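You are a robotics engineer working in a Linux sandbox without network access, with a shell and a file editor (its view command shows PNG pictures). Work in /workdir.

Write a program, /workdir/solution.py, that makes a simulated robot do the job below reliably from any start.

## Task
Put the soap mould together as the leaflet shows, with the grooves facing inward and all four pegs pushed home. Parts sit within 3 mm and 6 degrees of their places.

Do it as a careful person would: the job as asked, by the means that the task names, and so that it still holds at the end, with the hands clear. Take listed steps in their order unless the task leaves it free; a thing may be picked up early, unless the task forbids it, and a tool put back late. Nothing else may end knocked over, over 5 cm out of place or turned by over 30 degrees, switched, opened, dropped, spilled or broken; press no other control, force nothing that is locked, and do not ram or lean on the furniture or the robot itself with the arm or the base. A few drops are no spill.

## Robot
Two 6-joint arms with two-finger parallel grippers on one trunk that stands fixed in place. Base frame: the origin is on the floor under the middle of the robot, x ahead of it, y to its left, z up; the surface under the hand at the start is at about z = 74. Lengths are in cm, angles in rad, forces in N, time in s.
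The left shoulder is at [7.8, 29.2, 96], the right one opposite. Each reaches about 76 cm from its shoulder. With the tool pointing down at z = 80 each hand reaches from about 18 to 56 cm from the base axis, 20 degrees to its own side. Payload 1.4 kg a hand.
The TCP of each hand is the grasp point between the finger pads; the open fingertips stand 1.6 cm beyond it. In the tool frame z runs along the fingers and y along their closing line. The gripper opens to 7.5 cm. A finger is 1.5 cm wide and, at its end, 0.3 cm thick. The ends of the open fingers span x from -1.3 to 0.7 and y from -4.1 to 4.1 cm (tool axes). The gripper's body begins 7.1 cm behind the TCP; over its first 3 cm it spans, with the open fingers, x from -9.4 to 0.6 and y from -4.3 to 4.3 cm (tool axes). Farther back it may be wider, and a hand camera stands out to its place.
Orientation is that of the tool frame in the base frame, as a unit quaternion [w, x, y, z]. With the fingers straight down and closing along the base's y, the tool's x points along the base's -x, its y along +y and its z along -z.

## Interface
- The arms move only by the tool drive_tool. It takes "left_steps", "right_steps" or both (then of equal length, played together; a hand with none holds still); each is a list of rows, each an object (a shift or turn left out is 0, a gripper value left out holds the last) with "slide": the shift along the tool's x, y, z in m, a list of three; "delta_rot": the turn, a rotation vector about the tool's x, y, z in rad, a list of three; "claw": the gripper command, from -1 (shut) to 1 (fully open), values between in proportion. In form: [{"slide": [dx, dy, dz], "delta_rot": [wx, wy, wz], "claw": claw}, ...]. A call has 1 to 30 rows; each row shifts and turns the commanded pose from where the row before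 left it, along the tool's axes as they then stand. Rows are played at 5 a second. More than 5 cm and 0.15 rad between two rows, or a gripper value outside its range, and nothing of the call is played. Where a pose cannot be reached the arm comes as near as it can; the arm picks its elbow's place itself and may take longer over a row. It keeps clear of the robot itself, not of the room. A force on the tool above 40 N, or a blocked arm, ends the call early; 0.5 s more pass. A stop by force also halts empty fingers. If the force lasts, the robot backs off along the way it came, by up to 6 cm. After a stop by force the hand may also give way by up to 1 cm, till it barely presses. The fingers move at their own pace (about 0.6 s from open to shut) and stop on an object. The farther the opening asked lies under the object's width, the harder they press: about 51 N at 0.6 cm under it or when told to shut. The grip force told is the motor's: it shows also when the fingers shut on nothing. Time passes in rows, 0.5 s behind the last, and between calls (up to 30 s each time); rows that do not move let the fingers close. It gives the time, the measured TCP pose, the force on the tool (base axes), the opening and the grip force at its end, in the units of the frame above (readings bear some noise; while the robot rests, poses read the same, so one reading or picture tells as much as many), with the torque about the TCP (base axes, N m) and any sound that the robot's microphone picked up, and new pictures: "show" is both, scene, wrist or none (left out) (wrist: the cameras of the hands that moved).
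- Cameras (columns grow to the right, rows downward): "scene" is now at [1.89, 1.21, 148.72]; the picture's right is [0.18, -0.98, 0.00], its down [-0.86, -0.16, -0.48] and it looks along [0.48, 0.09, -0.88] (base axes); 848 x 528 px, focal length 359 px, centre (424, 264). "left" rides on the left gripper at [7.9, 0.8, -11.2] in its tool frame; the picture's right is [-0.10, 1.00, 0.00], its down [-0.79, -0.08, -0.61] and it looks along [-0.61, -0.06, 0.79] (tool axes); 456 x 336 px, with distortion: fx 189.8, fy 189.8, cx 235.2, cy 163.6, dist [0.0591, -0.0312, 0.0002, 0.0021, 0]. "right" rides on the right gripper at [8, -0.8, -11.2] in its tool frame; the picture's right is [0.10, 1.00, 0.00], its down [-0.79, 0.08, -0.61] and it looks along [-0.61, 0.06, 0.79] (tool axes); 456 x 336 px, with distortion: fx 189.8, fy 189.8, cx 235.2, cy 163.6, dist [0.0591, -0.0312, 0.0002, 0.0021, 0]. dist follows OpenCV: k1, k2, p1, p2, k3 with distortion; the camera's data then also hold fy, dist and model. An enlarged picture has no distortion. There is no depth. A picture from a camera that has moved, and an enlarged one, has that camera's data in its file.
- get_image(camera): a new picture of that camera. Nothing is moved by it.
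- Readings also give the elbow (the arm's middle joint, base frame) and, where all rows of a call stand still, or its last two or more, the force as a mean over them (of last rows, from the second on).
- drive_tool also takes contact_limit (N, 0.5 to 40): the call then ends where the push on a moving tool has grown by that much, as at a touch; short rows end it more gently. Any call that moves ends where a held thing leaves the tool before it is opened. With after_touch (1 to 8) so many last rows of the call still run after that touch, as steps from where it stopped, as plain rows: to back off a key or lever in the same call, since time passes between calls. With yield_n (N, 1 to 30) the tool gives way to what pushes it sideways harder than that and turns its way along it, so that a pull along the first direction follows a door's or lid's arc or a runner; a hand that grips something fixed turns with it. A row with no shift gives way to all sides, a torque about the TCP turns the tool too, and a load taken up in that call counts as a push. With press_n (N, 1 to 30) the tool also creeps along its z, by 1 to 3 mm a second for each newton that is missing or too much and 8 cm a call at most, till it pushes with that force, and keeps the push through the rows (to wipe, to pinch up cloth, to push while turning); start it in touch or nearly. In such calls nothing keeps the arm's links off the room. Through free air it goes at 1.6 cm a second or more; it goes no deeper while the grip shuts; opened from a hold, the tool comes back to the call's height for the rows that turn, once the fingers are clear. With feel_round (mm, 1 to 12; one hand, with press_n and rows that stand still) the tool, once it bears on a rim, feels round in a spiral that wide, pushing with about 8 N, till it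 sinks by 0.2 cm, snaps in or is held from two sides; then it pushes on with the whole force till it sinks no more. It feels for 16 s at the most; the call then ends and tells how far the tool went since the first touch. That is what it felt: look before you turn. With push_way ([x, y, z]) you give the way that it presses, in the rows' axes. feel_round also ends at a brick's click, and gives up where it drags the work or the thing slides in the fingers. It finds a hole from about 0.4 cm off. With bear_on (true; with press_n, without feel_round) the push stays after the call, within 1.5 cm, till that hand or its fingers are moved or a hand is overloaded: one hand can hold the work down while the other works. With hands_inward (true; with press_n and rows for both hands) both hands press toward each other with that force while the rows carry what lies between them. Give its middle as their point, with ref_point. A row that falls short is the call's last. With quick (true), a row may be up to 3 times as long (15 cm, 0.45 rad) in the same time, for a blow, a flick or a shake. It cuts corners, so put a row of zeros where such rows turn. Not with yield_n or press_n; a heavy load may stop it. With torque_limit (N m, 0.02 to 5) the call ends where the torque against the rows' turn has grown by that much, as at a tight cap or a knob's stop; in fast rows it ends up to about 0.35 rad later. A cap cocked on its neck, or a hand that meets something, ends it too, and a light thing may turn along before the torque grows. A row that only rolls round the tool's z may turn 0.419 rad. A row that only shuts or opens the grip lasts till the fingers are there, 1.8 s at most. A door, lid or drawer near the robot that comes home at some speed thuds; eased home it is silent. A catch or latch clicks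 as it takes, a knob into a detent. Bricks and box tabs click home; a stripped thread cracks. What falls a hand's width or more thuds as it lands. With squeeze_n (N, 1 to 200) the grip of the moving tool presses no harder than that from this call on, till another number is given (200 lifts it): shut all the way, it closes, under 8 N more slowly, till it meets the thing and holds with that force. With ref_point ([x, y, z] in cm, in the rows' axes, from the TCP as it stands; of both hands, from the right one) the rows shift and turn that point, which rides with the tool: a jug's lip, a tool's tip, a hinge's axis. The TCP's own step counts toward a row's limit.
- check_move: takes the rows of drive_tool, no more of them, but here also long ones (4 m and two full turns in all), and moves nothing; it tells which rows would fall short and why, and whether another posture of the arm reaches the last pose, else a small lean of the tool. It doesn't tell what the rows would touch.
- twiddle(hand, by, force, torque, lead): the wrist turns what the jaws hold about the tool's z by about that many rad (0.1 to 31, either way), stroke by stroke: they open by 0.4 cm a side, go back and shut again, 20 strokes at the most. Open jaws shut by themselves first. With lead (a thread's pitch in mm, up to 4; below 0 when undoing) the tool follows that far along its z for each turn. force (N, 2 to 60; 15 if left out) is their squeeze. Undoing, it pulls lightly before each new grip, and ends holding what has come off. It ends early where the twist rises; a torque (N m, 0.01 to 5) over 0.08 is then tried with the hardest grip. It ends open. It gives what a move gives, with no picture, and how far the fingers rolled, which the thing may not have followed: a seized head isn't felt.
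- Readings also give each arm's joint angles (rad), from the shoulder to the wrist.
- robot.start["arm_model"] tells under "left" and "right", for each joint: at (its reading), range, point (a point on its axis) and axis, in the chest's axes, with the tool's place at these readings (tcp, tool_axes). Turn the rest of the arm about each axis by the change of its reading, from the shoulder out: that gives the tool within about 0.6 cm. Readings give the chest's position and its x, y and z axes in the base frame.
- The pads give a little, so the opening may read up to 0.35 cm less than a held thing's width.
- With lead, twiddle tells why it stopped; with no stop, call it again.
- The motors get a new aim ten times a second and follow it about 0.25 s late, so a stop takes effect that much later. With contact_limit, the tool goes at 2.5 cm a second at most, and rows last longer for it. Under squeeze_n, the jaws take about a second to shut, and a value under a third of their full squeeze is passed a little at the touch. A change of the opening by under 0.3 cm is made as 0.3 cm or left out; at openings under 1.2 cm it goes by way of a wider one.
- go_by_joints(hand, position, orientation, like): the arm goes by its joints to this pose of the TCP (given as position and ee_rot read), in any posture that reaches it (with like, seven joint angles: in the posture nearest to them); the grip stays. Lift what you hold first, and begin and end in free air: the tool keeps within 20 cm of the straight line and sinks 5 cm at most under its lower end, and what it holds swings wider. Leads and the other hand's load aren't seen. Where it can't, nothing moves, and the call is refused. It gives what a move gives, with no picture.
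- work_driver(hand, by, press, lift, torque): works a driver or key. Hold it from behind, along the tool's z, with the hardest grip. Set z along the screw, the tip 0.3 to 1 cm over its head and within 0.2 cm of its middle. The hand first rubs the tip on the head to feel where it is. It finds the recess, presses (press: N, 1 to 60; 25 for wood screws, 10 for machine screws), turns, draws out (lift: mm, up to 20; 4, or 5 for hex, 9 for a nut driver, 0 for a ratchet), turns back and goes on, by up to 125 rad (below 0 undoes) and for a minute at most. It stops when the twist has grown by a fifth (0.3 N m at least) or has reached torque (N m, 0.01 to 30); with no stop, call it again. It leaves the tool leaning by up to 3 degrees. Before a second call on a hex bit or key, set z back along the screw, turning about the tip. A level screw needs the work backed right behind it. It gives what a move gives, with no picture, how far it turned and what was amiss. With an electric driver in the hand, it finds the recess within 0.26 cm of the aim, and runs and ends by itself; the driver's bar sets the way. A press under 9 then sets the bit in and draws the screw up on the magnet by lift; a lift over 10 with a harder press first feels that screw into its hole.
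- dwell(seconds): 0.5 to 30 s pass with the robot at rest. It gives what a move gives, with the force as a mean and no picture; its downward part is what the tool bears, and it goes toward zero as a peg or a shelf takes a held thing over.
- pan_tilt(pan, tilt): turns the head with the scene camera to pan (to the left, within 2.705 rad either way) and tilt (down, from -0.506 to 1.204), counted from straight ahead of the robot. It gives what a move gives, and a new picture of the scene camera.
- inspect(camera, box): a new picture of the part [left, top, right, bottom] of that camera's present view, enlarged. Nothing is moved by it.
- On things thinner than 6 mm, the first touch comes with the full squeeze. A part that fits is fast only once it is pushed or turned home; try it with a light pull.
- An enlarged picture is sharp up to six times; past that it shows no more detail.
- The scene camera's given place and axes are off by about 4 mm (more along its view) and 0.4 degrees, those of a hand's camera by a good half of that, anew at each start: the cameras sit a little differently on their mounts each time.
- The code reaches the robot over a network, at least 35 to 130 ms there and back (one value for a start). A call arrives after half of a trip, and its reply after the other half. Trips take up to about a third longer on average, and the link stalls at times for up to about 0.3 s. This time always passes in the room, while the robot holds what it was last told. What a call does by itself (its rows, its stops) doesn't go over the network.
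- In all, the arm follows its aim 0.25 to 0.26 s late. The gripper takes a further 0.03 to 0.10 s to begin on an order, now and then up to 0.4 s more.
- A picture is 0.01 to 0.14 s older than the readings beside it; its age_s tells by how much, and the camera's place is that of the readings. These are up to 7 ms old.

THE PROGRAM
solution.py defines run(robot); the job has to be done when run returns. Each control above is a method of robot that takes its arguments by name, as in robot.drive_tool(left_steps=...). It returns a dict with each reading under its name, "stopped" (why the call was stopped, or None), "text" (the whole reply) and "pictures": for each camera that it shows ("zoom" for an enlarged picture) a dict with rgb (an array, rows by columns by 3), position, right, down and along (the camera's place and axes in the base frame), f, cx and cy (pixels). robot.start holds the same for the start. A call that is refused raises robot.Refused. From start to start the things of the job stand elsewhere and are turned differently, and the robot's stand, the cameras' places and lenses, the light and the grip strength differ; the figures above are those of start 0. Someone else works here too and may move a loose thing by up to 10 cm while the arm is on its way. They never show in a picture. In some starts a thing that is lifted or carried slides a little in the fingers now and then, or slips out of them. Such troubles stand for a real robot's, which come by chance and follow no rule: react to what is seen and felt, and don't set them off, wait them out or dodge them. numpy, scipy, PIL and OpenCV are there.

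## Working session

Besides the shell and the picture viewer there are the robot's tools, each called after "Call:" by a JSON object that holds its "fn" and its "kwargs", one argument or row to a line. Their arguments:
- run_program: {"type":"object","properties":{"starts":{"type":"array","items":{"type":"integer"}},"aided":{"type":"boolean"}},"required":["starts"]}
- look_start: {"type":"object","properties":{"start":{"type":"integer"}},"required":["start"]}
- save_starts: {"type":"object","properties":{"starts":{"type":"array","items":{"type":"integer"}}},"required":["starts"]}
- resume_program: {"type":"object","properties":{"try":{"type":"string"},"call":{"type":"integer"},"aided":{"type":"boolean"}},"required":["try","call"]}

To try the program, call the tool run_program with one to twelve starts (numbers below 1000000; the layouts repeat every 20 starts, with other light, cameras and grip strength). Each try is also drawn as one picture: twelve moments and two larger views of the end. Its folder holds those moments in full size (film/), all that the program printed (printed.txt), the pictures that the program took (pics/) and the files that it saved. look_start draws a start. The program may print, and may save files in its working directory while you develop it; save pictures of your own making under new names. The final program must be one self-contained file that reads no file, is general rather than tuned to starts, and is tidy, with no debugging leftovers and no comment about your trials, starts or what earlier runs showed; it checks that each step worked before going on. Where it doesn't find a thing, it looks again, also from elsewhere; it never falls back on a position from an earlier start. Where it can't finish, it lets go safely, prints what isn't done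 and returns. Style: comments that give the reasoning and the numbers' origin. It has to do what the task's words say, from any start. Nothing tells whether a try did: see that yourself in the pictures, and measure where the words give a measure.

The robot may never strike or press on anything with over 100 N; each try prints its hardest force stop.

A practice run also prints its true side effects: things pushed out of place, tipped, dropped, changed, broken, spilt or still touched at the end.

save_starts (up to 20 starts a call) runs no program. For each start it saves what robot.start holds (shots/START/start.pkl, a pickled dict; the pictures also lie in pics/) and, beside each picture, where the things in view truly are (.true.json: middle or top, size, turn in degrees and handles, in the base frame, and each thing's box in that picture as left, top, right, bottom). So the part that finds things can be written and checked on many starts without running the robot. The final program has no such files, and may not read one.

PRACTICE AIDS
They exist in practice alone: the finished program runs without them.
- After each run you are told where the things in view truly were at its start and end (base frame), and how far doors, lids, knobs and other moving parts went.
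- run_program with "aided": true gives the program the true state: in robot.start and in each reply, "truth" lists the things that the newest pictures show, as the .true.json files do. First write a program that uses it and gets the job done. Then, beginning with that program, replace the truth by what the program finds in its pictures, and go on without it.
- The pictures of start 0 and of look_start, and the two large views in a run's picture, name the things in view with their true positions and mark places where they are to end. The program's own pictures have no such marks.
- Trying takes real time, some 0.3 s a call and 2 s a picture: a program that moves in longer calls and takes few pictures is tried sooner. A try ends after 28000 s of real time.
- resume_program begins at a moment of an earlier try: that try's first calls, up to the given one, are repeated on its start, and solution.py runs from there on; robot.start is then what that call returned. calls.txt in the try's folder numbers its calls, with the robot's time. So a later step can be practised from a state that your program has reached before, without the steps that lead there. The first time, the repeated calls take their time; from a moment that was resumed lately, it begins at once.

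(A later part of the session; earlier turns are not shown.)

Call:
{"fn": "run_program", "kwargs": {
  "starts": [6021,6022,6077,5002,4012,4014,4016,4018,4019,4000],
  "aided": true
}}

```text
start 6021: the program ran to its end; ended at 1385 s after 1695 calls; force stops 0; side effects: none; picture: runs/043_start6021/film.png
truly, at the start (base frame, cm): soap mould base middle [37.5, 6.3, 74.9], turned -93.0 degrees; mould end board middle [43.4, -14.6, 77.6], turned -97.0 degrees; mould side board middle [40.3, 26.2, 76.5], turned 1.0 degrees; long divider middle [35.1, 36.5, 77.1], turned -7.0 degrees; top batten middle [53.1, 6.2, 74.6], turned -89.0 degrees; mould end board middle [39.4, -22.1, 77.6], turned 90.0 degrees; mould side board middle [40.6, 29.9, 76.5], turned -2.0 degrees; long divider middle [35.6, 40.6, 77.1], turned -7.0 degrees; top batten middle [53.6, 50.7, 74.6], turned -178.0 degrees; short divider middle [36.9, -29.6, 77.1], turned -83.0 degrees; mould peg middle [51.8, -28.5, 78.2], turned -77.0 degrees; short divider middle [37.3, -33.3, 77.1], turned -83.0 degrees; mould peg middle [52.7, -32.1, 78.2], turned -77.0 degrees; short divider middle [37.8, -37.0, 77.1], turned -83.0 degrees; mould peg middle [53.5, -35.7, 78.2], turned -77.0 degrees; short divider middle [38.2, -40.7, 77.1], turned -83.0 degrees
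truly, at the end (base frame, cm): soap mould base middle [37.5, 6.2, 74.9], turned -94.0 degrees; mould end board middle [36.6, -6.8, 78.8], turned -94.0 degrees; mould side board middle [45.7, 5.6, 78.3], turned -94.0 degrees; long divider middle [40.1, 6.1, 78.3], turned -94.0 degrees; top batten middle [53.1, 6.2, 74.6], turned -89.0 degrees; mould end board middle [38.3, 19.1, 78.8], turned 86.0 degrees; mould side board middle [29.3, 6.8, 78.3], turned 86.0 degrees; long divider middle [35.2, 6.5, 78.3], turned -93.0 degrees; top batten middle [53.6, 50.7, 74.6], turned -178.0 degrees; short divider middle [36.8, -29.1, 77.1], turned -83.0 degrees; mould peg middle [27.2, -6.1, 79.5], turned 101.0 degrees; short divider middle [37.3, -32.8, 77.1], turned -83.0 degrees; mould peg middle [45.9, -7.5, 79.5], turned 41.0 degrees; short divider middle [38.2, -40.5, 77.1], turned -83.0 degrees; mould peg middle [29.0, 19.7, 79.5], turned 71.0 degrees; short divider middle [38.1, 13.6, 78.3], turned -94.0 degrees
Trouble: the short divider 2 does not go into its seat
Trouble: the short divider 2 does not go into its seat
Trouble: the short divider 2 does not go into its seat
Trouble: the short divider 2 does not go into its seat
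Trouble: the short divider 2 does not go into its seat
Trouble: the short divider 2 does not go into its seat
Trouble: the short divider 2 does not go into its seat
Trouble: the short divider 2 does not go into its seat
Trouble: the short divider 2 does not go into its seat
Not done: long divider at (0, 3), short divider at (-7, 0), short divider at (-2, 0), short divider at (2, 0), batten at (0, -5), batten at (0, 5)

start 6022: the program ran to its end; ended at 1258 s after 1432 calls; force stops 0; side effects: none; picture: runs/043_start6022/film.png
truly, at the start (base frame, cm): soap mould base middle [40.4, 4.1, 74.9], turned 77.0 degrees; mould end board middle [62.0, -29.3, 77.6], turned 173.0 degrees; mould side board middle [45.9, 25.9, 76.5], turned 0.0 degrees; long divider middle [50.8, 45.0, 77.1], turned -1.0 degrees; top batten middle [59.7, 4.0, 74.6], turned 93.0 degrees; mould end board middle [44.6, -43.7, 77.6], turned -59.0 degrees; mould side board middle [44.0, 32.7, 76.5], turned 13.0 degrees; long divider middle [50.9, 49.2, 77.1], turned -1.0 degrees; top batten middle [51.7, 63.6, 74.6], turned 156.0 degrees; short divider middle [39.9, -18.2, 77.1], turned -87.0 degrees; mould peg middle [55.9, -18.3, 78.2], turned -102.0 degrees; short divider middle [40.1, -21.9, 77.1], turned -87.0 degrees; mould peg middle [55.1, -21.9, 78.2], turned -102.0 degrees; short divider middle [40.3, -25.6, 77.1], turned -87.0 degrees; mould peg middle [54.3, -25.5, 78.2], turned -102.0 degrees; short divider middle [40.5, -29.3, 77.1], turned -87.0 degrees
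truly, at the end (base frame, cm): soap mould base middle [40.4, 4.1, 74.9], turned 77.0 degrees; mould end board middle [37.4, -8.4, 78.8], turned -103.0 degrees; mould side board middle [32.6, 6.1, 78.3], turned 76.0 degrees; long divider middle [43.0, 3.6, 78.3], turned -104.0 degrees; top batten middle [45.5, 3.0, 81.5], turned 76.0 degrees; mould end board middle [43.5, 16.7, 78.8], turned 76.0 degrees; mould side board middle [48.3, 2.2, 78.3], turned -104.0 degrees; long divider middle [38.0, 4.8, 78.3], turned -104.0 degrees; top batten middle [35.6, 5.4, 81.4], turned 76.0 degrees; short divider middle [38.8, -2.9, 78.3], turned -104.0 degrees; mould peg middle [28.4, -6.1, 79.5], turned -28.0 degrees; short divider middle [40.0, 1.8, 78.3], turned -104.0 degrees; mould peg middle [46.5, -10.5, 79.5], turned -179.0 degrees; short divider middle [41.1, 6.6, 78.3], turned -104.0 degrees; mould peg middle [34.5, 19.0, 79.5], turned 32.0 degrees; short divider middle [42.2, 11.4, 78.3], turned -104.0 degrees
Trouble: the short divider 2 does not go into its seat
Trouble: the short divider 2 does not go into its seat
Trouble: the short divider 2 does not go into its seat
Trouble: the short divider 2 does not go into its seat

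start 6077: the program ran to its end; ended at 806 s after 954 calls; force stops 0; side effects: none; picture: runs/043_start6077/film.png
truly, at the start (base frame, cm): soap mould base middle [45.9, 12.2, 74.9], turned -90.0 degrees; mould end board middle [39.9, -17.0, 77.6], turned -90.0 degrees; mould side board middle [50.3, 32.6, 76.5], turned 3.0 degrees; long divider middle [51.7, 43.2, 77.1], turned 18.0 degrees; top batten middle [61.4, 4.2, 74.6], turned -94.0 degrees; mould end board middle [43.2, -43.1, 77.6], turned -75.0 degrees; mould side board middle [45.5, 36.5, 76.5], turned 0.0 degrees; long divider middle [50.4, 47.2, 77.1], turned 18.0 degrees; top batten middle [46.2, 62.8, 74.6], turned 142.0 degrees; short divider middle [40.0, -21.6, 77.1], turned -90.0 degrees; mould peg middle [63.8, -18.8, 78.2], turned -75.0 degrees; short divider middle [40.0, -25.3, 77.1], turned -90.0 degrees; mould peg middle [64.7, -22.4, 78.2], turned -75.0 degrees; short divider middle [40.0, -29.0, 77.1], turned -90.0 degrees; mould peg middle [65.7, -26.0, 78.2], turned -75.0 degrees; short divider middle [40.0, -32.7, 77.1], turned -90.0 degrees
truly, at the end (base frame, cm): soap mould base middle [39.7, 11.9, 74.9], turned -89.0 degrees; mould end board middle [39.6, 24.9, 78.8], turned 91.0 degrees; mould side board middle [47.9, 12.0, 78.3], turned -89.0 degrees; long divider middle [42.4, 12.0, 78.3], turned -89.0 degrees; top batten middle [34.7, 12.0, 81.4], turned -89.0 degrees; mould end board middle [39.9, -0.9, 78.8], turned -89.0 degrees; mould side board middle [31.6, 11.9, 78.3], turned 90.0 degrees; long divider middle [37.3, 12.0, 78.3], turned -89.0 degrees; top batten middle [44.9, 12.1, 81.4], turned 91.0 degrees; short divider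 middle [39.9, 4.7, 78.3], turned -90.0 degrees; mould peg middle [48.9, 24.9, 79.5], turned 45.0 degrees; short divider middle [39.8, 19.4, 78.3], turned -89.0 degrees; mould peg middle [30.4, 24.8, 79.5], turned -15.0 degrees; short divider middle [39.9, 9.6, 78.3], turned -90.0 degrees; mould peg middle [49.1, -0.8, 79.5], turned -89.0 degrees; short divider middle [39.8, 14.4, 78.3], turned -90.0 degrees

start 5002: the program ran to its end; ended at 862 s after 854 calls; force stops 0; side effects: none; picture: runs/043_start5002/film.png
truly, at the start (base frame, cm): soap mould base middle [40.4, 4.1, 74.9], turned 77.0 degrees; mould end board middle [62.0, -29.3, 77.6], turned 173.0 degrees; mould side board middle [45.9, 25.9, 76.5], turned 0.0 degrees; long divider middle [50.8, 45.0, 77.1], turned -1.0 degrees; top batten middle [59.7, 4.0, 74.6], turned 93.0 degrees; mould end board middle [44.6, -43.7, 77.6], turned -59.0 degrees; mould side board middle [44.0, 32.7, 76.5], turned 13.0 degrees; long divider middle [50.9, 49.2, 77.1], turned -1.0 degrees; top batten middle [51.7, 63.6, 74.6], turned 156.0 degrees; short divider middle [39.9, -18.2, 77.1], turned -87.0 degrees; mould peg middle [55.9, -18.3, 78.2], turned -102.0 degrees; short divider middle [40.1, -21.9, 77.1], turned -87.0 degrees; mould peg middle [55.1, -21.9, 78.2], turned -102.0 degrees; short divider middle [40.3, -25.6, 77.1], turned -87.0 degrees; mould peg middle [54.3, -25.5, 78.2], turned -102.0 degrees; short divider middle [40.5, -29.3, 77.1], turned -87.0 degrees
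truly, at the end (base frame, cm): soap mould base middle [40.4, 4.1, 74.9], turned 77.0 degrees; mould end board middle [37.4, -8.4, 78.8], turned -103.0 degrees; mould side board middle [32.5, 6.0, 78.3], turned 77.0 degrees; long divider middle [50.8, 45.0, 77.1], turned -1.0 degrees; top batten middle [55.8, 4.0, 74.6], turned 81.0 degrees; mould end board middle [43.4, 16.7, 78.8], turned 77.0 degrees; mould side board middle [48.3, 2.3, 78.3], turned -103.0 degrees; long divider middle [50.9, 49.2, 77.1], turned -1.0 degrees; top batten middle [51.7, 63.6, 74.6], turned 156.0 degrees; short divider middle [39.9, -18.2, 77.1], turned -87.0 degrees; mould peg middle [34.4, 18.8, 79.5], turned -14.0 degrees; short divider middle [40.1, -21.9, 77.1], turned -87.0 degrees; mould peg middle [28.4, -6.4, 79.5], turned 36.0 degrees; short divider middle [40.3, -25.6, 77.1], turned -87.0 degrees; mould peg middle [52.4, 14.5, 79.5], turned -89.0 degrees; short divider middle [40.5, -29.3, 77.1], turned -87.0 degrees
Trouble: the peg 1 is no longer in the right hand
Trouble: the peg 2 is no longer in the right hand
Trouble: the peg 3 is no longer in the right hand
Trouble: the fingers closed to 0.0 cm on the peg 3
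Trouble: the fingers closed to 0.0 cm on the peg 3
Trouble: the fingers closed to 0.0 cm on the peg 3
stopped on purpose

start 4012: the program ran to its end; ended at 469 s after 448 calls; force stops 0; side effects: none; picture: runs/043_start4012/film.png
truly, at the start (base frame, cm): soap mould base middle [45.5, 6.9, 74.9], turned -87.0 degrees; mould end board middle [56.8, -16.6, 77.6], turned 94.0 degrees; mould side board middle [48.2, 27.2, 76.5], turned 179.0 degrees; long divider middle [45.1, 36.2, 77.1], turned 6.0 degrees; top batten middle [64.0, 8.1, 74.6], turned -77.0 degrees; mould end board middle [50.0, -20.9, 77.6], turned -90.0 degrees; mould side board middle [51.0, 31.1, 76.5], turned 0.0 degrees; long divider middle [44.7, 40.4, 77.1], turned 6.0 degrees; top batten middle [49.2, 57.6, 74.6], turned -141.0 degrees; short divider middle [45.1, -31.5, 77.1], turned -123.0 degrees; mould peg middle [68.2, -23.7, 78.2], turned -105.0 degrees; short divider middle [43.1, -34.6, 77.1], turned -123.0 degrees; mould peg middle [67.3, -27.3, 78.2], turned -105.0 degrees; short divider middle [41.1, -37.7, 77.1], turned -123.0 degrees; mould peg middle [66.3, -30.8, 78.2], turned -105.0 degrees; short divider middle [39.1, -40.8, 77.1], turned -123.0 degrees
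truly, at the end (base frame, cm): soap mould base middle [45.7, 6.8, 74.9], turned -81.0 degrees; mould end board middle [43.6, 19.6, 78.8], turned 99.0 degrees; mould side board middle [37.7, 5.6, 78.3], turned 99.0 degrees; long divider middle [45.1, 36.5, 77.1], turned 6.0 degrees; top batten middle [64.0, 8.1, 74.6], turned -77.0 degrees; mould end board middle [47.8, -5.8, 78.8], turned -81.0 degrees; mould side board middle [53.7, 8.2, 78.3], turned -81.0 degrees; long divider middle [44.7, 40.4, 77.1], turned 6.0 degrees; top batten middle [49.2, 57.6, 74.6], turned -141.0 degrees; short divider middle [45.1, -31.5, 77.1], turned -123.0 degrees; mould peg middle [68.2, -23.7, 78.2], turned -105.0 degrees; short divider middle [43.1, -34.6, 77.1], turned -123.0 degrees; mould peg middle [67.3, -27.3, 78.2], turned -105.0 degrees; short divider middle [41.1, -37.7, 77.1], turned -123.0 degrees; mould peg middle [66.3, -30.8, 78.2], turned -105.0 degrees; short divider middle [39.1, -40.8, 77.1], turned -123.0 degrees
Trouble: the end board 1 is no longer in the right hand
Trouble: the side board 1 is no longer in the left hand
Trouble: the side board 2 is no longer in the left hand
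stopped on purpose

start 4014: the program ran to its end; ended at 607 s after 524 calls; force stops 0; side effects: none; picture: runs/043_start4014/film.png
truly, at the start (base frame, cm): soap mould base middle [43.6, 20.7, 74.9], turned -101.0 degrees; mould end board middle [62.1, -10.2, 77.6], turned 13.0 degrees; mould side board middle [46.4, 42.3, 76.5], turned 0.0 degrees; long divider middle [46.6, 52.6, 77.1], turned 9.0 degrees; top batten middle [63.9, 24.3, 74.6], turned -100.0 degrees; mould end board middle [40.2, -4.4, 77.6], turned -92.0 degrees; mould side board middle [47.7, 46.9, 76.5], turned 0.0 degrees; long divider middle [45.9, 56.7, 77.1], turned 9.0 degrees; top batten middle [50.4, 69.1, 74.6], turned -24.0 degrees; short divider middle [35.1, -12.3, 77.1], turned -77.0 degrees; mould peg middle [52.4, -16.5, 78.2], turned -76.0 degrees; short divider middle [35.9, -15.9, 77.1], turned -77.0 degrees; mould peg middle [53.3, -20.1, 78.2], turned -76.0 degrees; short divider middle [36.8, -19.5, 77.1], turned -77.0 degrees; mould peg middle [54.2, -23.7, 78.2], turned -76.0 degrees; short divider middle [37.6, -23.1, 77.1], turned -77.0 degrees
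truly, at the end (base frame, cm): soap mould base middle [39.6, 21.6, 74.9], turned -101.0 degrees; mould end board middle [42.2, 34.2, 78.8], turned 79.0 degrees; mould side board middle [31.7, 23.2, 78.3], turned 79.0 degrees; long divider middle [46.6, 52.6, 77.1], turned 9.0 degrees; top batten middle [54.6, 25.8, 74.6], turned -100.0 degrees; mould end board middle [37.1, 8.9, 78.8], turned -101.0 degrees; mould side board middle [47.6, 20.0, 78.3], turned -101.0 degrees; long divider middle [45.9, 56.7, 77.1], turned 9.0 degrees; top batten middle [48.2, 62.2, 74.6], turned -9.0 degrees; short divider middle [35.1, -12.3, 77.1], turned -77.0 degrees; mould peg middle [52.4, -16.5, 78.2], turned -76.0 degrees; short divider middle [35.9, -15.9, 77.1], turned -77.0 degrees; mould peg middle [53.3, -20.1, 78.2], turned -76.0 degrees; short divider middle [36.8, -19.5, 77.1], turned -77.0 degrees; mould peg middle [54.2, -23.7, 78.2], turned -76.0 degrees; short divider middle [37.6, -23.2, 77.1], turned -77.0 degrees
Trouble: the end board 1 is no longer in the left hand
Trouble: the end board 2 is no longer in the right hand
Trouble: the side board 1 is no longer in the left hand
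Trouble: the side board 2 is no longer in the left hand
stopped on purpose

start 4016: the program ran to its end; ended at 1174 s after 652 calls; force stops 0; side effects: sm side0 is still touched; picture: runs/043_start4016/film.png
truly, at the start (base frame, cm): soap mould base middle [41.8, 23.8, 74.9], turned -90.0 degrees; mould end board middle [39.5, 4.4, 77.6], turned -92.0 degrees; mould side board middle [39.1, 45.6, 76.5], turned -1.0 degrees; long divider middle [47.5, 56.9, 77.1], turned -9.0 degrees; top batten middle [58.0, 26.9, 74.6], turned -94.0 degrees; mould end board middle [38.6, -0.2, 77.6], turned -95.0 degrees; mould side board middle [40.7, 49.9, 76.5], turned -4.0 degrees; long divider middle [48.2, 61.0, 77.1], turned -9.0 degrees; top batten middle [49.3, 71.9, 74.6], turned -170.0 degrees; short divider middle [31.1, -6.4, 77.1], turned -86.0 degrees; mould peg middle [49.8, -7.0, 78.2], turned -79.0 degrees; short divider middle [31.3, -10.1, 77.1], turned -86.0 degrees; mould peg middle [50.5, -10.6, 78.2], turned -79.0 degrees; short divider middle [31.6, -13.8, 77.1], turned -86.0 degrees; mould peg middle [51.2, -14.3, 78.2], turned -79.0 degrees; short divider middle [31.8, -17.5, 77.1], turned -86.0 degrees
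truly, at the end (base frame, cm): soap mould base middle [41.8, 23.8, 74.9], turned -90.0 degrees; mould end board middle [41.7, 36.7, 78.8], turned 90.0 degrees; mould side board middle [12.3, 49.6, 96.7], turned -95.0 degrees; long divider middle [47.5, 56.9, 77.1], turned -9.0 degrees; top batten middle [58.0, 26.9, 74.6], turned -94.0 degrees; mould end board middle [41.9, 10.9, 78.8], turned -90.0 degrees; mould side board middle [49.9, 23.8, 78.3], turned -90.0 degrees; long divider middle [48.2, 61.0, 77.1], turned -9.0 degrees; top batten middle [49.3, 71.9, 74.6], turned -170.0 degrees; short divider middle [31.1, -6.8, 77.1], turned -86.0 degrees; mould peg middle [49.8, -7.0, 78.2], turned -79.0 degrees; short divider middle [31.3, -10.1, 77.1], turned -86.0 degrees; mould peg middle [50.5, -10.6, 78.2], turned -79.0 degrees; short divider middle [31.6, -13.8, 77.1], turned -86.0 degrees; mould peg middle [51.2, -14.3, 78.2], turned -79.0 degrees; short divider middle [31.8, -17.5, 77.1], turned -86.0 degrees
Trouble: the end board 1 is no longer in the left hand
Trouble: no end board can be brought to its place
Trouble: the end board 2 is no longer in the left hand
Trouble: the side board 1 is no longer in the left hand
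Trouble: the side board 2 is no longer in the left hand
Trouble: no side board can be brought to its place
Trouble: no side board can be brought to its place
Trouble: no side board can be brought to its place
Trouble: the side board 2 does not go into its seat
Trouble: something holds the left hand back
Trouble: something holds the left hand back
Trouble: something holds the left hand back
Trouble: something holds the left hand back
Not done: side board at (0, 8), peg at (-13, -9), peg at (-13, 9), peg at (13, -9), peg at (13, 9), long divider at (0, -3), long divider at (0, 3), short divider at (-7, 0), short divider at (-2, 0), short divider at (2, 0), short divider at (7, 0), batten at (0, -5), batten at (0, 5)

start 4018: the program ran to its end; ended at 644 s after 549 calls; force stops 0; side effects: none; picture: runs/043_start4018/film.png
truly, at the start (base frame, cm): soap mould base middle [43.5, 4.8, 74.9], turned -110.0 degrees; mould end board middle [74.1, -32.9, 77.6], turned -36.0 degrees; mould side board middle [42.7, 28.9, 76.5], turned 0.0 degrees; long divider middle [41.5, 34.2, 77.1], turned 9.0 degrees; top batten middle [63.7, 0.0, 74.6], turned 94.0 degrees; mould end board middle [39.6, -18.9, 77.6], turned -82.0 degrees; mould side board middle [46.7, 55.5, 76.5], turned -173.0 degrees; long divider middle [40.9, 38.3, 77.1], turned 9.0 degrees; top batten middle [49.0, 48.4, 74.6], turned 7.0 degrees; short divider middle [39.9, -29.3, 77.1], turned -104.0 degrees; mould peg middle [55.4, -29.3, 78.2], turned -66.0 degrees; short divider middle [39.0, -32.9, 77.1], turned -104.0 degrees; mould peg middle [57.0, -32.6, 78.2], turned -66.0 degrees; short divider middle [38.2, -36.5, 77.1], turned -104.0 degrees; mould peg middle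 [58.5, -36.0, 78.2], turned -66.0 degrees; short divider middle [37.3, -40.1, 77.1], turned -104.0 degrees
truly, at the end (base frame, cm): soap mould base middle [41.8, 5.4, 74.9], turned -110.0 degrees; mould end board middle [37.5, -6.8, 78.8], turned -110.0 degrees; mould side board middle [34.2, 8.2, 78.3], turned 70.0 degrees; long divider middle [41.4, 34.5, 77.1], turned 8.0 degrees; top batten middle [56.9, 0.0, 74.6], turned 72.0 degrees; mould end board middle [46.2, 17.5, 78.8], turned 70.0 degrees; mould side board middle [49.5, 2.7, 78.3], turned -110.0 degrees; long divider middle [40.9, 38.4, 77.1], turned 8.0 degrees; top batten middle [49.0, 48.4, 74.6], turned 7.0 degrees; short divider middle [39.9, -29.3, 77.1], turned -104.0 degrees; mould peg middle [55.4, -29.3, 78.2], turned -66.0 degrees; short divider middle [39.0, -32.9, 77.1], turned -104.0 degrees; mould peg middle [57.0, -32.6, 78.2], turned -66.0 degrees; short divider middle [38.2, -36.5, 77.1], turned -104.0 degrees; mould peg middle [58.5, -36.0, 78.2], turned -66.0 degrees; short divider middle [37.3, -40.1, 77.1], turned -104.0 degrees
Trouble: the end board 1 is no longer in the right hand
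Trouble: the end board 2 is no longer in the right hand
Trouble: the side board 2 is no longer in the left hand
Trouble: the side board 1 is no longer in the left hand
stopped on purpose

start 4019: the program ran to its end; ended at 344 s after 326 calls; force stops 0; side effects: none; picture: runs/043_start4019/film.png
truly, at the start (base frame, cm): soap mould base middle [46.8, 26.0, 74.9], turned -89.0 degrees; mould end board middle [40.7, 3.9, 77.6], turned -97.0 degrees; mould side board middle [44.6, 46.8, 76.5], turned -3.0 degrees; long divider middle [45.8, 57.4, 77.1], turned -5.0 degrees; top batten middle [63.4, 17.7, 74.6], turned -92.0 degrees; mould end board middle [43.6, -2.0, 77.6], turned -90.0 degrees; mould side board middle [55.1, 52.3, 76.5], turned -1.0 degrees; long divider middle [46.1, 61.6, 77.1], turned -5.0 degrees; top batten middle [50.9, 68.3, 74.6], turned 174.0 degrees; short divider middle [41.6, -9.7, 77.1], turned -99.0 degrees; mould peg middle [54.9, -8.7, 78.2], turned -87.0 degrees; short divider middle [41.0, -13.3, 77.1], turned -99.0 degrees; mould peg middle [55.1, -12.4, 78.2], turned -87.0 degrees; short divider middle [40.5, -17.0, 77.1], turned -99.0 degrees; mould peg middle [55.3, -16.1, 78.2], turned -87.0 degrees; short divider middle [39.9, -20.6, 77.1], turned -99.0 degrees
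truly, at the end (base frame, cm): soap mould base middle [40.4, 26.3, 74.9], turned -90.0 degrees; mould end board middle [40.5, 39.2, 78.8], turned 90.0 degrees; mould side board middle [48.5, 26.3, 78.3], turned -90.0 degrees; long divider middle [45.8, 57.4, 77.1], turned -5.0 degrees; top batten middle [55.0, 17.9, 74.6], turned -91.0 degrees; mould end board middle [40.4, 13.4, 78.8], turned -90.0 degrees; mould side board middle [32.3, 26.3, 78.3], turned 90.0 degrees; long divider middle [46.1, 61.6, 77.1], turned -5.0 degrees; top batten middle [50.9, 68.3, 74.6], turned 174.0 degrees; short divider middle [41.6, -9.7, 77.1], turned -99.0 degrees; mould peg middle [54.9, -8.7, 78.2], turned -87.0 degrees; short divider middle [41.0, -13.3, 77.1], turned -99.0 degrees; mould peg middle [55.1, -12.4, 78.2], turned -87.0 degrees; short divider middle [40.5, -17.0, 77.1], turned -99.0 degrees; mould peg middle [55.3, -16.1, 78.2], turned -87.0 degrees; short divider middle [39.9, -20.6, 77.1], turned -99.0 degrees
Trouble: the side board 2 is no longer in the left hand
stopped on purpose

start 4000: the program ran to its end; ended at 533 s after 438 calls; force stops 0; side effects: none; picture: runs/043_start4000/film.png
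truly, at the start (base frame, cm): soap mould base middle [40.9, 15.8, 74.9], turned -87.0 degrees; mould end board middle [46.6, -6.4, 77.6], turned -92.0 degrees; mould side board middle [47.9, 38.0, 76.5], turned -1.0 degrees; long divider middle [51.6, 46.5, 77.1], turned -7.0 degrees; top batten middle [67.5, 7.7, 74.6], turned -96.0 degrees; mould end board middle [46.2, -11.4, 77.6], turned -87.0 degrees; mould side board middle [45.5, 41.5, 76.5], turned 0.0 degrees; long divider middle [52.2, 50.7, 77.1], turned -7.0 degrees; top batten middle [47.2, 65.2, 74.6], turned -32.0 degrees; short divider middle [37.8, -21.5, 77.1], turned -73.0 degrees; mould peg middle [61.2, -20.8, 78.2], turned -116.0 degrees; short divider middle [38.9, -25.0, 77.1], turned -73.0 degrees; mould peg middle [59.5, -24.1, 78.2], turned -116.0 degrees; short divider middle [40.0, -28.6, 77.1], turned -73.0 degrees; mould peg middle [57.9, -27.4, 78.2], turned -116.0 degrees; short divider middle [41.1, -32.1, 77.1], turned -73.0 degrees
truly, at the end (base frame, cm): soap mould base middle [38.9, 15.6, 74.9], turned -87.0 degrees; mould end board middle [38.2, 28.5, 78.8], turned 93.0 degrees; mould side board middle [30.8, 15.2, 78.3], turned 93.0 degrees; long divider middle [51.7, 46.9, 77.1], turned -7.0 degrees; top batten middle [61.3, 8.1, 74.6], turned -78.0 degrees; mould end board middle [39.7, 2.7, 78.8], turned -87.0 degrees; mould side board middle [47.0, 16.1, 78.3], turned -87.0 degrees; long divider middle [52.1, 50.8, 77.1], turned -7.0 degrees; top batten middle [47.2, 65.2, 74.6], turned -32.0 degrees; short divider middle [37.8, -21.5, 77.1], turned -73.0 degrees; mould peg middle [61.2, -20.8, 78.2], turned -116.0 degrees; short divider middle [38.9, -25.0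, 77.1], turned -73.0 degrees; mould peg middle [59.5, -24.1, 78.2], turned -116.0 degrees; short divider middle [40.0, -28.6, 77.1], turned -73.0 degrees; mould peg middle [57.9, -27.4, 78.2], turned -116.0 degrees; short divider middle [41.1, -32.1, 77.1], turned -73.0 degrees
Trouble: the end board 1 is no longer in the right hand
Trouble: the side board 1 is no longer in the left hand
Trouble: the side board 2 is no longer in the left hand
stopped on purpose
```

```bash
cd /workdir; grep -h END runs/043*/log.txt | tr '\n' ';'; grep -n "TROUBLE\|HOP\|HANDOVER\|FETCH\|SET DOWN\|search side\|DROP\|truth" runs/043_start4016/log.txt | cut -c1-170 | tail -32
```

```text
1290 END 438 peak MB 270;1277 END 448 peak MB 242;1426 END 524 peak MB 240;2955 END 652 peak MB 405;1453 END 549 peak MB 257; 903 END 326 peak MB 240;1904 END 854 peak MB 252;4227 END 1695 peak MB 300;3347 END 1432 peak MB 284;2043 END 954 peak MB 287;395:1703    truth ([35.8, 42.1, 75.7], 1.0, 115) mine [38.24 37.82 88.50]
402:1763 search side board 2 0.23 False [38.44 36.75 86.25] -164.66 25.91
403:1763    truth ([35.8, 42.1, 75.7], 1.0, 115) mine [38.24 37.82 88.50]
410:1862 search side board 2 0.25 False [38.44 36.75 86.25] -164.66 25.91
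411:1862    truth ([35.8, 42.1, 75.7], 1.0, 115) mine [38.24 37.82 88.50]
412:1862 TROUBLE no side board can be brought to its place 
419:1956 search side board 2 0.14 False [38.44 36.75 86.25] -164.66 25.91
420:1956    truth ([35.8, 42.1, 75.7], 1.0, 115) mine [38.24 37.82 88.50]
432:2025 search side board 2 0.17 False [38.44 36.75 86.25] -164.66 25.91
433:2025    truth ([35.8, 42.1, 75.7], 1.0, 115) mine [38.24 37.82 88.50]
440:2125 search side board 2 0.10 False [38.44 36.75 86.25] -164.66 25.91
441:2125    truth ([35.8, 42.1, 75.7], 1.0, 115) mine [38.24 37.82 88.50]
454:2249 search side board 2 0.30 False [31.64 25.81 74.00] -90.01 0.00
455:2249    truth ([35.8, 42.1, 75.7], 1.0, 115) mine [31.64 25.81 76.50]
456:2249 TROUBLE no side board can be brought to its place 
463:2335 search side board 2 0.14 False [31.79 25.96 74.00] -89.22 0.00
464:2335    truth ([35.8, 42.1, 75.7], 1.0, 115) mine [31.79 25.96 76.50]
476:2398 search side board 2 0.17 False [31.79 25.96 74.00] -89.22 0.00
477:2398    truth ([35.8, 42.1, 75.7], 1.0, 115) mine [31.79 25.96 76.50]
484:2486 search side board 2 0.15 False [31.79 25.96 74.00] -89.22 0.00
485:2486    truth ([35.8, 42.1, 75.7], 1.0, 115) mine [31.79 25.96 76.50]
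498:2609 search side board 2 0.34 True [26.18 44.28 74.87] 0.25 55.51
499:2609    truth ([35.8, 42.1, 75.7], 1.0, 115) mine [26.22 42.22 76.28]
500:2609 TROUBLE no side board can be brought to its place 
508:2641 HOP side board 2 right at 0, heading 0, pitch 10 -> a free place at (45, 0) 9.85 2
533:2704 HOP side board 2 left at 0, heading 0, pitch 10 -> side board at (0, 8) 4.34 1
611:2898 TROUBLE the side board 2 does not go into its seat 
614:2912 TROUBLE something holds the left hand back 
617:2917 TROUBLE something holds the left hand back 
620:2920 TROUBLE something holds the left hand back 
623:2925 TROUBLE something holds the left hand back 
624:2926 SET DOWN side board 2 a free place at (24, 21)
```

```bash
cd /workdir && n=$(grep -n "TROUBLE" runs/043_start6022/log.txt | head -1 | cut -d: -f1); head -$((n+25)) runs/043_start6022/log.txt | tail -95 | grep -v "  move" | cut -c1-175
```

```text
1524 stage 3.59 try 0 short 3.74 [-0.03  0.04 -0.15 |-0.1 -0.1 -0.2] [0.20 -0.40 -0.40]
1528 stage 2.73 try 0 short 2.84 [-0.02  0.01 -0.11 |-0.1 -0.1 -0.2] [0.40 0.50 0.10]
1531 stage 1.88 try 0 short 1.97 [-0.04 -0.02 -0.08 |-0.2 -0.1 -0.3] [-1.00 -1.20 -0.10]
1535 stage 1.02 try 0 short 1.21 [-0.06  0.00 -0.17 |-0.2 -0.1 -0.3] [-0.90 -0.10 0.30]
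1539 stage 0.16 try 0 short 0.34 [-0.08  0.02 -0.15 |-0.2 -0.1 -0.3] [-0.10 0.00 0.60]
1547    look 145 r un 4 sup 0.44 0.41 0.44 0.13 low 0.18 hand [ 0.04 -0.03 -0.06 | 0.1 -0.2  0.2] grasp [ 0.02 -0.01  0.01 | 0.1  0.2  0.1] 0.30
1547 stage -0.33 try 0 short 0.09 [-0.14  0.05 -0.42 | 0.0 -0.0 -0.1] [-0.80 0.30 5.50]
1556    look 146 r un 3 sup 0.42 0.40 low 0.29 hand [-0.15 -0.05  0.25 |-0.1  0.3 -0.4] base [ 0.09 -0.12  0.00 |-0.0 -0.0  0.5] 0.74
1556 let go short divider 1 [ 0.02 -0.01  0.01 | 0.5 -0.0 -0.1]
1556 STATE 673 open ['short divider at (-7, 0)'] 3
1557 HOP short divider 2 right at 1, heading 0, pitch 25 -> short divider at (2, 0) 4.43 1
1563    look 147 r un 46 sup 0.52 0.51 low 0.16 hand [ 0.07  0.16 -0.05 | 0.1 -0.8  0.2] short rack [ 0.00 -0.01  0.00 |-0.0  0.0  0.0] 0.48
1566    look 148 r un 5 sup 0.51 0.50 low 0.16 hand [-0.00  0.04 -0.04 |-0.1 -0.1 -0.1] short rack [-0.00  0.00  0.00 |-0.0  0.0 -0.0] 0.46
1570    look 149 r un 3 sup 0.46 0.49 low 0.17 hand [-0.01 -0.04  0.02 | 0.1  0.0  0.0] short rack [-0.00  0.01  0.00 |-0.0  0.0 -0.0] 0.45
1583    look 150 r un 42 sup 0.48 0.56 0.46 0.41 low 0.37 hand [ 0.03 -0.09 -0.01 |-0.1  0.2  0.0] grasp [ 0.06 -0.08 -0.09 |-0.0 -0.3 -0.4] 0.39
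1592    look 151 r un 3 sup 0.44 0.48 0.35 0.41 low 0.31 hand [-0.01  0.01 -0.03 |-0.1  0.1 -0.1] grasp [ 0.00 -0.03 -0.13 |-0.0  0.1  0.0] 0.34
1600    look 152 r un 1 sup 0.45 0.49 0.40 0.42 low 0.32 hand [-0.07 -0.07  0.04 | 0.0  0.1  0.1] grasp [ 0.01  0.01 -0.10 | 0.0  0.0  0.0] 0.39
1609    look 153 r un 1 sup 0.45 0.49 0.35 0.40 low 0.29 hand [ 0.04  0.02 -0.02 |-0.1  0.1 -0.1] grasp [ 0.01 -0.01 -0.04 | 0.0 -0.1  0.0] 0.32
1609 stage 4.45 try 0 short 4.62 [ 0.03 -0.02 -0.19 |-0.1 -0.0 -0.3] [-0.30 1.10 0.20]
1620    look 154 r un 1 sup 0.45 0.51 0.36 0.39 low 0.30 hand [ 0.04  0.01 -0.02 |-0.0  0.0 -0.1] grasp [-0.01  0.00 -0.04 |-0.0 -0.1  0.0] 0.30
1620 stage 3.59 try 0 short 3.84 [ 0.03 -0.03 -0.27 |-0.0 -0.1 -0.4] [0.00 0.00 0.30]
1627 stage 2.73 try 0 short 2.87 [ 0.02 -0.06 -0.15 |-0.0 -0.1 -0.4] [0.40 1.40 3.10]
1637    look 155 r un 1 sup 0.44 0.45 0.31 0.38 low 0.25 hand [ 0.01  0.05 -0.22 |-0.2 -0.0 -0.1] grasp [ 0.00  0.00 -0.04 |-0.1 -0.2  0.1] 0.25
1637 stage 1.88 try 0 short 3.01 [-0.28 -0.03 -0.99 |-0.1 -0.8 -0.6] [-2.00 0.40 12.10]
1658    look 156 r un 1 sup 0.45 0.46 0.34 0.38 low 0.26 hand [-0.06  0.05 -0.10 |-0.1  0.1  0.0] grasp [ 0.01 -0.02 -0.03 |-0.1 -0.1 -0.1] 0.26
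1658 stage 1.88 try 1 short 2.96 [-0.41 -0.06 -1.01 |-0.1 -0.0 -0.6] [-1.60 0.40 18.30]
1683    look 157 r un 1 sup 0.45 0.45 0.36 0.38 low 0.26 hand [-0.01 -0.02 -0.06 |-0.0 -0.1 -0.0] grasp [ 0.00  0.01 -0.06 | 0.1 -0.0  0.0] 0.26
1683 stage 1.88 try 2 short 3.02 [-0.39 -0.05 -1.05 | 0.4 -0.2 -0.8] [-3.90 -1.70 20.40]
1704    look 158 r un 1 sup 0.45 0.44 0.36 0.38 low 0.27 hand [-0.05  0.03  0.02 |-0.0 -0.1  0.0] grasp [ 0.00 -0.00 -0.04 | 0.0  0.3  0.0] 0.27
1704 stage 1.88 try 3 short 3.05 [-0.39 -0.07 -1.06 |-0.0 -0.4 -0.6] [-3.40 -0.50 21.90]
1728    look 159 r un 2 sup 0.45 0.49 0.37 0.38 low 0.26 hand [ 0.05  0.02 -0.06 | 0.0  0.1 -0.1] grasp [-0.01 -0.02 -0.00 | 0.0 -0.5 -0.1] 0.26
1728 stage 1.88 try 4 short 3.12 [-0.42 -0.04 -1.09 | 0.5 -0.5 -0.6] [-4.40 -0.80 23.10]
1753    look 160 r un 1 sup 0.45 0.47 0.38 0.38 low 0.25 hand [-0.04 -0.03 -0.00 |-0.0  0.0  0.0] grasp [-0.00 -0.01 -0.01 | 0.0  0.5  0.0] 0.25
1753 stage 1.88 try 5 short 3.11 [-0.39 -0.09 -1.14 | 0.1 -0.2 -0.8] [-3.50 -0.60 22.00]
1775    look 161 r un 2 sup 0.45 0.46 0.39 0.38 low 0.26 hand [ 0.05  0.03  0.01 |-0.1  0.0 -0.0] grasp [-0.01 -0.01 -0.01 | 0.0  0.0 -0.0] 0.26
1775 stage 1.88 try 6 short 3.11 [-0.41 -0.15 -1.11 |-0.2 -0.4 -0.5] [-4.10 0.60 23.00]
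1785 TROUBLE the short divider 2 does not go into its seat 
1785 STATE 752 open ['short divider at (-7, 0)'] 3
1813 examined end board 1 0.51 397 0.07 [ 0.03 -0.04  0.05 |-0.1 -0.2 -0.2]
1813 examined end board 2 0.44 364 -0.03 [-0.03  0.02 -0.03 | 0.0  0.0 -0.2]
1813 examined side board 1 0.45 999 0.20 [ 0.04 -0.19  0.00 |-0.5 -0.0 -0.1]
1813 examined side board 2 0.37 606 0.10 [-0.07 -0.05  0.01 | 0.1  0.0 -0.2]
1813 examined peg 1 0.32 38 0.17 [ 0.00 -0.00  0.16 | 0.1  0.2  0.0]
1813 examined peg 2 0.35 68 0.18 [-0.02  0.00  0.18 |-0.2 -0.1  0.0]
1813 examined peg 3 0.36 32 0.12 [ 0.01 -0.00  0.11 | 0.1  0.3  0.0]
1813 examined peg 4 0.39 36 -0.03 [-0.01 -0.00 -0.04 |-0.0 -0.3  0.0]
1814 examined long divider 1 0.38 1137 0.12 [ 0.03  0.03  0.10 |-0.5 -0.1 -0.1]
1814 examined long divider 2 0.37 1115 0.20 [ 0.02 -0.00  0.16 |-0.4  0.1 -0.2]
1814 examined short divider 1 0.46 372 -0.03 [ 0.04 -0.05 -0.04 |-0.2 -0.1  0.0]
1814 STATE 764 open ['short divider at (-7, 0)'] 3
1814 HOP short divider 2 right at 1, heading 0, pitch 25 -> short divider at (2, 0) 5.29 1
1834    look 162 r un 201 sup 0.46 0.59 0.47 0.43 low 0.37 hand [ 0.01 -0.10  0.36 | 0.6 -0.2  0.2] grasp [-0.02  0.07  0.15 | 0.0 -0.4  0.3] 0.42
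1842    look 163 r un 3 sup 0.43 0.51 0.43 0.42 low 0.32 hand [ 0.09  0.04 -0.01 | 0.0  0.1 -0.1] grasp [-0.01 -0.04  0.09 | 0.0  0.1 -0.1] 0.40
1849    look 164 r un 1 sup 0.44 0.51 0.37 0.41 low 0.30 hand [-0.01 -0.01 -0.03 | 0.0  0.0  0.0] grasp [-0.01 -0.01  0.01 | 0.0  0.0 -0.1] 0.38
1862    look 165 r un 1 sup 0.44 0.51 0.42 0.41 low 0.28 hand [-0.02  0.05 -0.16 |-0.1 -0.1 -0.1] grasp [ 0.04  0.01 -0.01 |-0.1 -0.5  0.1] 0.37
1862 stage 4.45 try 0 short 5.33 [-0.25  0.06 -0.65 | 0.1 -1.3 -0.5] [-2.90 0.80 8.10]
```

```bash
cd /workdir && sed -n '1,62p' src/c_parts.py | grep -n -i -A7 "divider\|^[A-Z_, ]* = " | cut -c1-170 | head -70; grep "stage\|TROUBLE\|HOP\|let go" runs/043_start6022/log.txt | awk '/HOP short divider 2/{f=1} f' | awk '{ if ($2=="stage") printf "%s/%s:%s ", $3,$5,$7; else print "\n" substr($0,1,110)}' | cut -c1-600 | head -40
```

```text
7:BASE_TOP, POCKET_DEPTH = 1.8, 0.6
8:END_X, SIDE_Y = 12.92, 8.1             # middles of the mounted end and side boards
9:LONG_Y, SHORT_X = (-2.555, 2.555), (-7.368, -2.456, 2.456, 7.368)
10:PEG_Y, DOWEL_Y = 9.32, 5.1
11:TENON_TOP = 4.08                       # above the end board's underside
12:RACK_FLOOR, BLOCK_FLOOR, BLOCK_TOP = 0.6, 0.5, 2.75
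13:SHORT_SLOTS, LONG_SLOTS = (-5.55, -1.85, 1.85, 5.55), (-2.1, 2.1)
14:BOTH = (-1, 1)
15-
16-
17-def end_board():
18:    shape = Shape(PALE_WOOD).blocks(
19-        [box(-7.41, 7.41, -0.9, 0.9, 0, 5.58), box(-10.59, 10.59, -0.9, 0.9, 2.1, TENON_TOP)],
20-        [box(x - 0.325, x + 0.325, 0.5, 1, -1, 6) for x in LONG_Y])
21-    for s in BOTH:
22:        root = corners(box(s * 10.59, s * 10.59, -0.9, 0.9, 2.1, TENON_TOP))[[0, 1, 3, 2]]
23:        tip = corners(box(s * 11, s * 11, -0.68, 0.68, 2.31, 3.87))[[0, 1, 3, 2]]
24-        shape.hull(np.vstack([root, tip])).loop(tip).edges.extend(np.stack([root, tip], 1))
25-        shape.bore(s * PEG_Y, 0, TENON_TOP, 0.5)
26-        shape.turned(s * DOWEL_Y, 0, [(5.58, 0.42), (6.6, 0.42), (7.2, 0.25)], [2])
27-    return shape.done()
28-
29-
30-def rack(length, slots):
31:    width = slots[-1] + 1.58
32-    return Shape(RACK_WOOD).blocks([box(-length / 2, length / 2, -width, width, 0, 1.95)],
33-                                   [box(-9, 9, y - 0.37, y + 0.37, RACK_FLOOR, 3) for y in slots]).done()
34-
35-
36-def peg_block():
37:    shape = Shape(RACK_WOOD).blocks([box(-1.8, 1.8, -7, 7, 0, BLOCK_TOP)])
38-    for y in SHORT_SLOTS:
39-        shape.bore(0, y, BLOCK_TOP, 0.55)
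40-    return shape.done()
41-
42-
43:SHAPES = {
44-    "base": Shape(RED_WOOD).blocks(
45-        [box(-16.5, 16.5, -11.5, 11.5, 0, BASE_TOP)],
46-        [box(s * END_X - 0.96, s * END_X + 0.96, -7.49, 7.49, BASE_TOP - POCKET_DEPTH, 2) for s in BOTH]).done(),
47-    "end board": end_board(),
48-    "side board": Shape(BROWN_WOOD).blocks(
49-        [box(-15.5, 15.5, -0.7, 0.7, 0, 5)],
50-        [box(x - 0.325, x + 0.325, 0.3, 1, -1, 6) for x in SHORT_X]
--
54:    "long divider": Shape(WHITE).blocks(
55-        [box(-12.3, 12.3, -0.235, 0.235, 0, 5)], [box(x - 0.35, x + 0.35, -1, 1, 2.43, 6) for x in SHORT_X], False).done(),
56:    "short divider": Shape(WHITE).blocks(
57-        [box(-7.7, 7.7, -0.235, 0.235, 0, 5)], [box(x - 0.35, x + 0.35, -1, 1, -1, 2.57) for x in LONG_Y], False).done(),
58-    "batten": Shape(DARK_WOOD).blocks([box(-14.5, 14.5, -1, 1, 0, 1.3)])
59-    .bore(-END_X, 0, 1.3, 0.49).bore(END_X, 0, 1.3, 0.49).done(),
60-    "long rack": rack(14, LONG_SLOTS),
61-    "short rack": rack(10, SHORT_SLOTS),
62-    "peg block": peg_block(),

1557 HOP short divider 2 right at 1, heading 0, pitch 25 -> short divider at (2, 0) 4.43 1
4.45/0:4.62 3.59/0:3.84 2.73/0:2.87 1.88/0:3.01 1.88/1:2.96 1.88/2:3.02 1.88/3:3.05 1.88/4:3.12 1.88/5:3.11 1.88/6:3.11 
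1785 TROUBLE the short divider 2 does not go into its seat 

1814 HOP short divider 2 right at 1, heading 0, pitch 25 -> short divider at (2, 0) 5.29 1
4.45/0:5.33 4.45/1:5.36 4.45/2:5.23 4.45/3:4.29 3.59/0:3.35 2.73/0:2.87 1.88/0:2.96 1.88/1:2.95 1.88/2:2.99 1.88/3:3.05 1.88/4:3.02 1.88/5:3.00 1.88/6:3.04 
2068 TROUBLE the short divider 2 does not go into its seat 
0.80/0:0.83 -0.33/0:0.06 
2132 let go short divider 2 [ 0.23 -0.01  0.00 |-0.1  0.0 -0.2]

2148 HOP short divider 2 right at 0, heading 0, pitch 25 -> short divider at (2, 0) 4.44 1
4.45/0:4.45 3.59/0:3.54 2.73/0:2.77 1.88/0:2.81 1.88/1:2.84 1.88/2:2.86 1.88/3:2.86 1.88/4:2.88 1.88/5:2.88 1.88/6:2.87 
2380 TROUBLE the short divider 2 does not go into its seat 

2404 HOP short divider 2 right at 0, heading 0, pitch 25 -> short divider at (2, 0) 5.25 1
4.45/0:4.15 3.59/0:3.56 2.73/0:2.76 1.88/0:2.86 1.88/1:2.89 1.88/2:2.91 1.88/3:2.90 1.88/4:2.93 1.88/5:2.92 1.88/6:2.93 
2620 TROUBLE the short divider 2 does not go into its seat 
0.80/0:0.73 -0.33/0:0.05 
2688 let go short divider 2 [ 0.11  0.03 -0.00 |-0.3  0.0 -0.2]

2706 HOP short divider 2 right at 1, heading 0, pitch 20 -> short divider at (2, 0) 4.47 1
4.45/0:5.17 4.45/1:5.24 4.45/2:4.21 3.59/0:3.75 2.73/0:2.75 1.88/0:1.94 1.02/0:1.07 0.16/0:0.30 -0.33/0:0.31 
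2843 let go short divider 2 [-0.03 -0.01  0.01 | 0.2 -0.1  0.0]

2843 HOP short divider 3 right at 0, heading 0, pitch 10 -> short divider at (-2, 0) 4.00 1
4.45/0:4.51 3.59/0:3.50 2.73/0:2.81 1.88/0:1.94 1.02/0:1.07 0.16/0:0.17 -0.33/0:0.14 
2949 let go short divider 3 [-0.03 -0.03  0.01 | 0.3 -0.1 -0.1]

2949 HOP short divider 4 right at 0, heading 0, pitch 10 -> short divider at (-7, 0) 4.00 1
4.45/0:4.43 3.59/0:3.71 2.73/0:2.87 1.88/0:1.88 1.02/0:1.01 0.16/0:0.17 -0.33/0:-0.09 
3054 let go short divider 4 [-0.00 -0.01  0.00 | 0.3 -0.0 -0.2]
-0.90/0:0.02 
3133 let go side board 1 [-0.03 -0.04  0.02 |-0.6  0.0 -0.0]

3153 HOP batten 1 right at 2, heading 0, pitch 40 -> batten at (0, -5) 5.93 1
1.07/0:1.06 0.21/0:0.24 -0.33/0:0.12 
3231 let go batten 1 [-0.02 -0.04  0.06 |-0.4  0.1 -0.2]

3231 HOP batten 2 left at 2, heading 0, pitch 40 -> batten at (0, 5) 6.73 1
```

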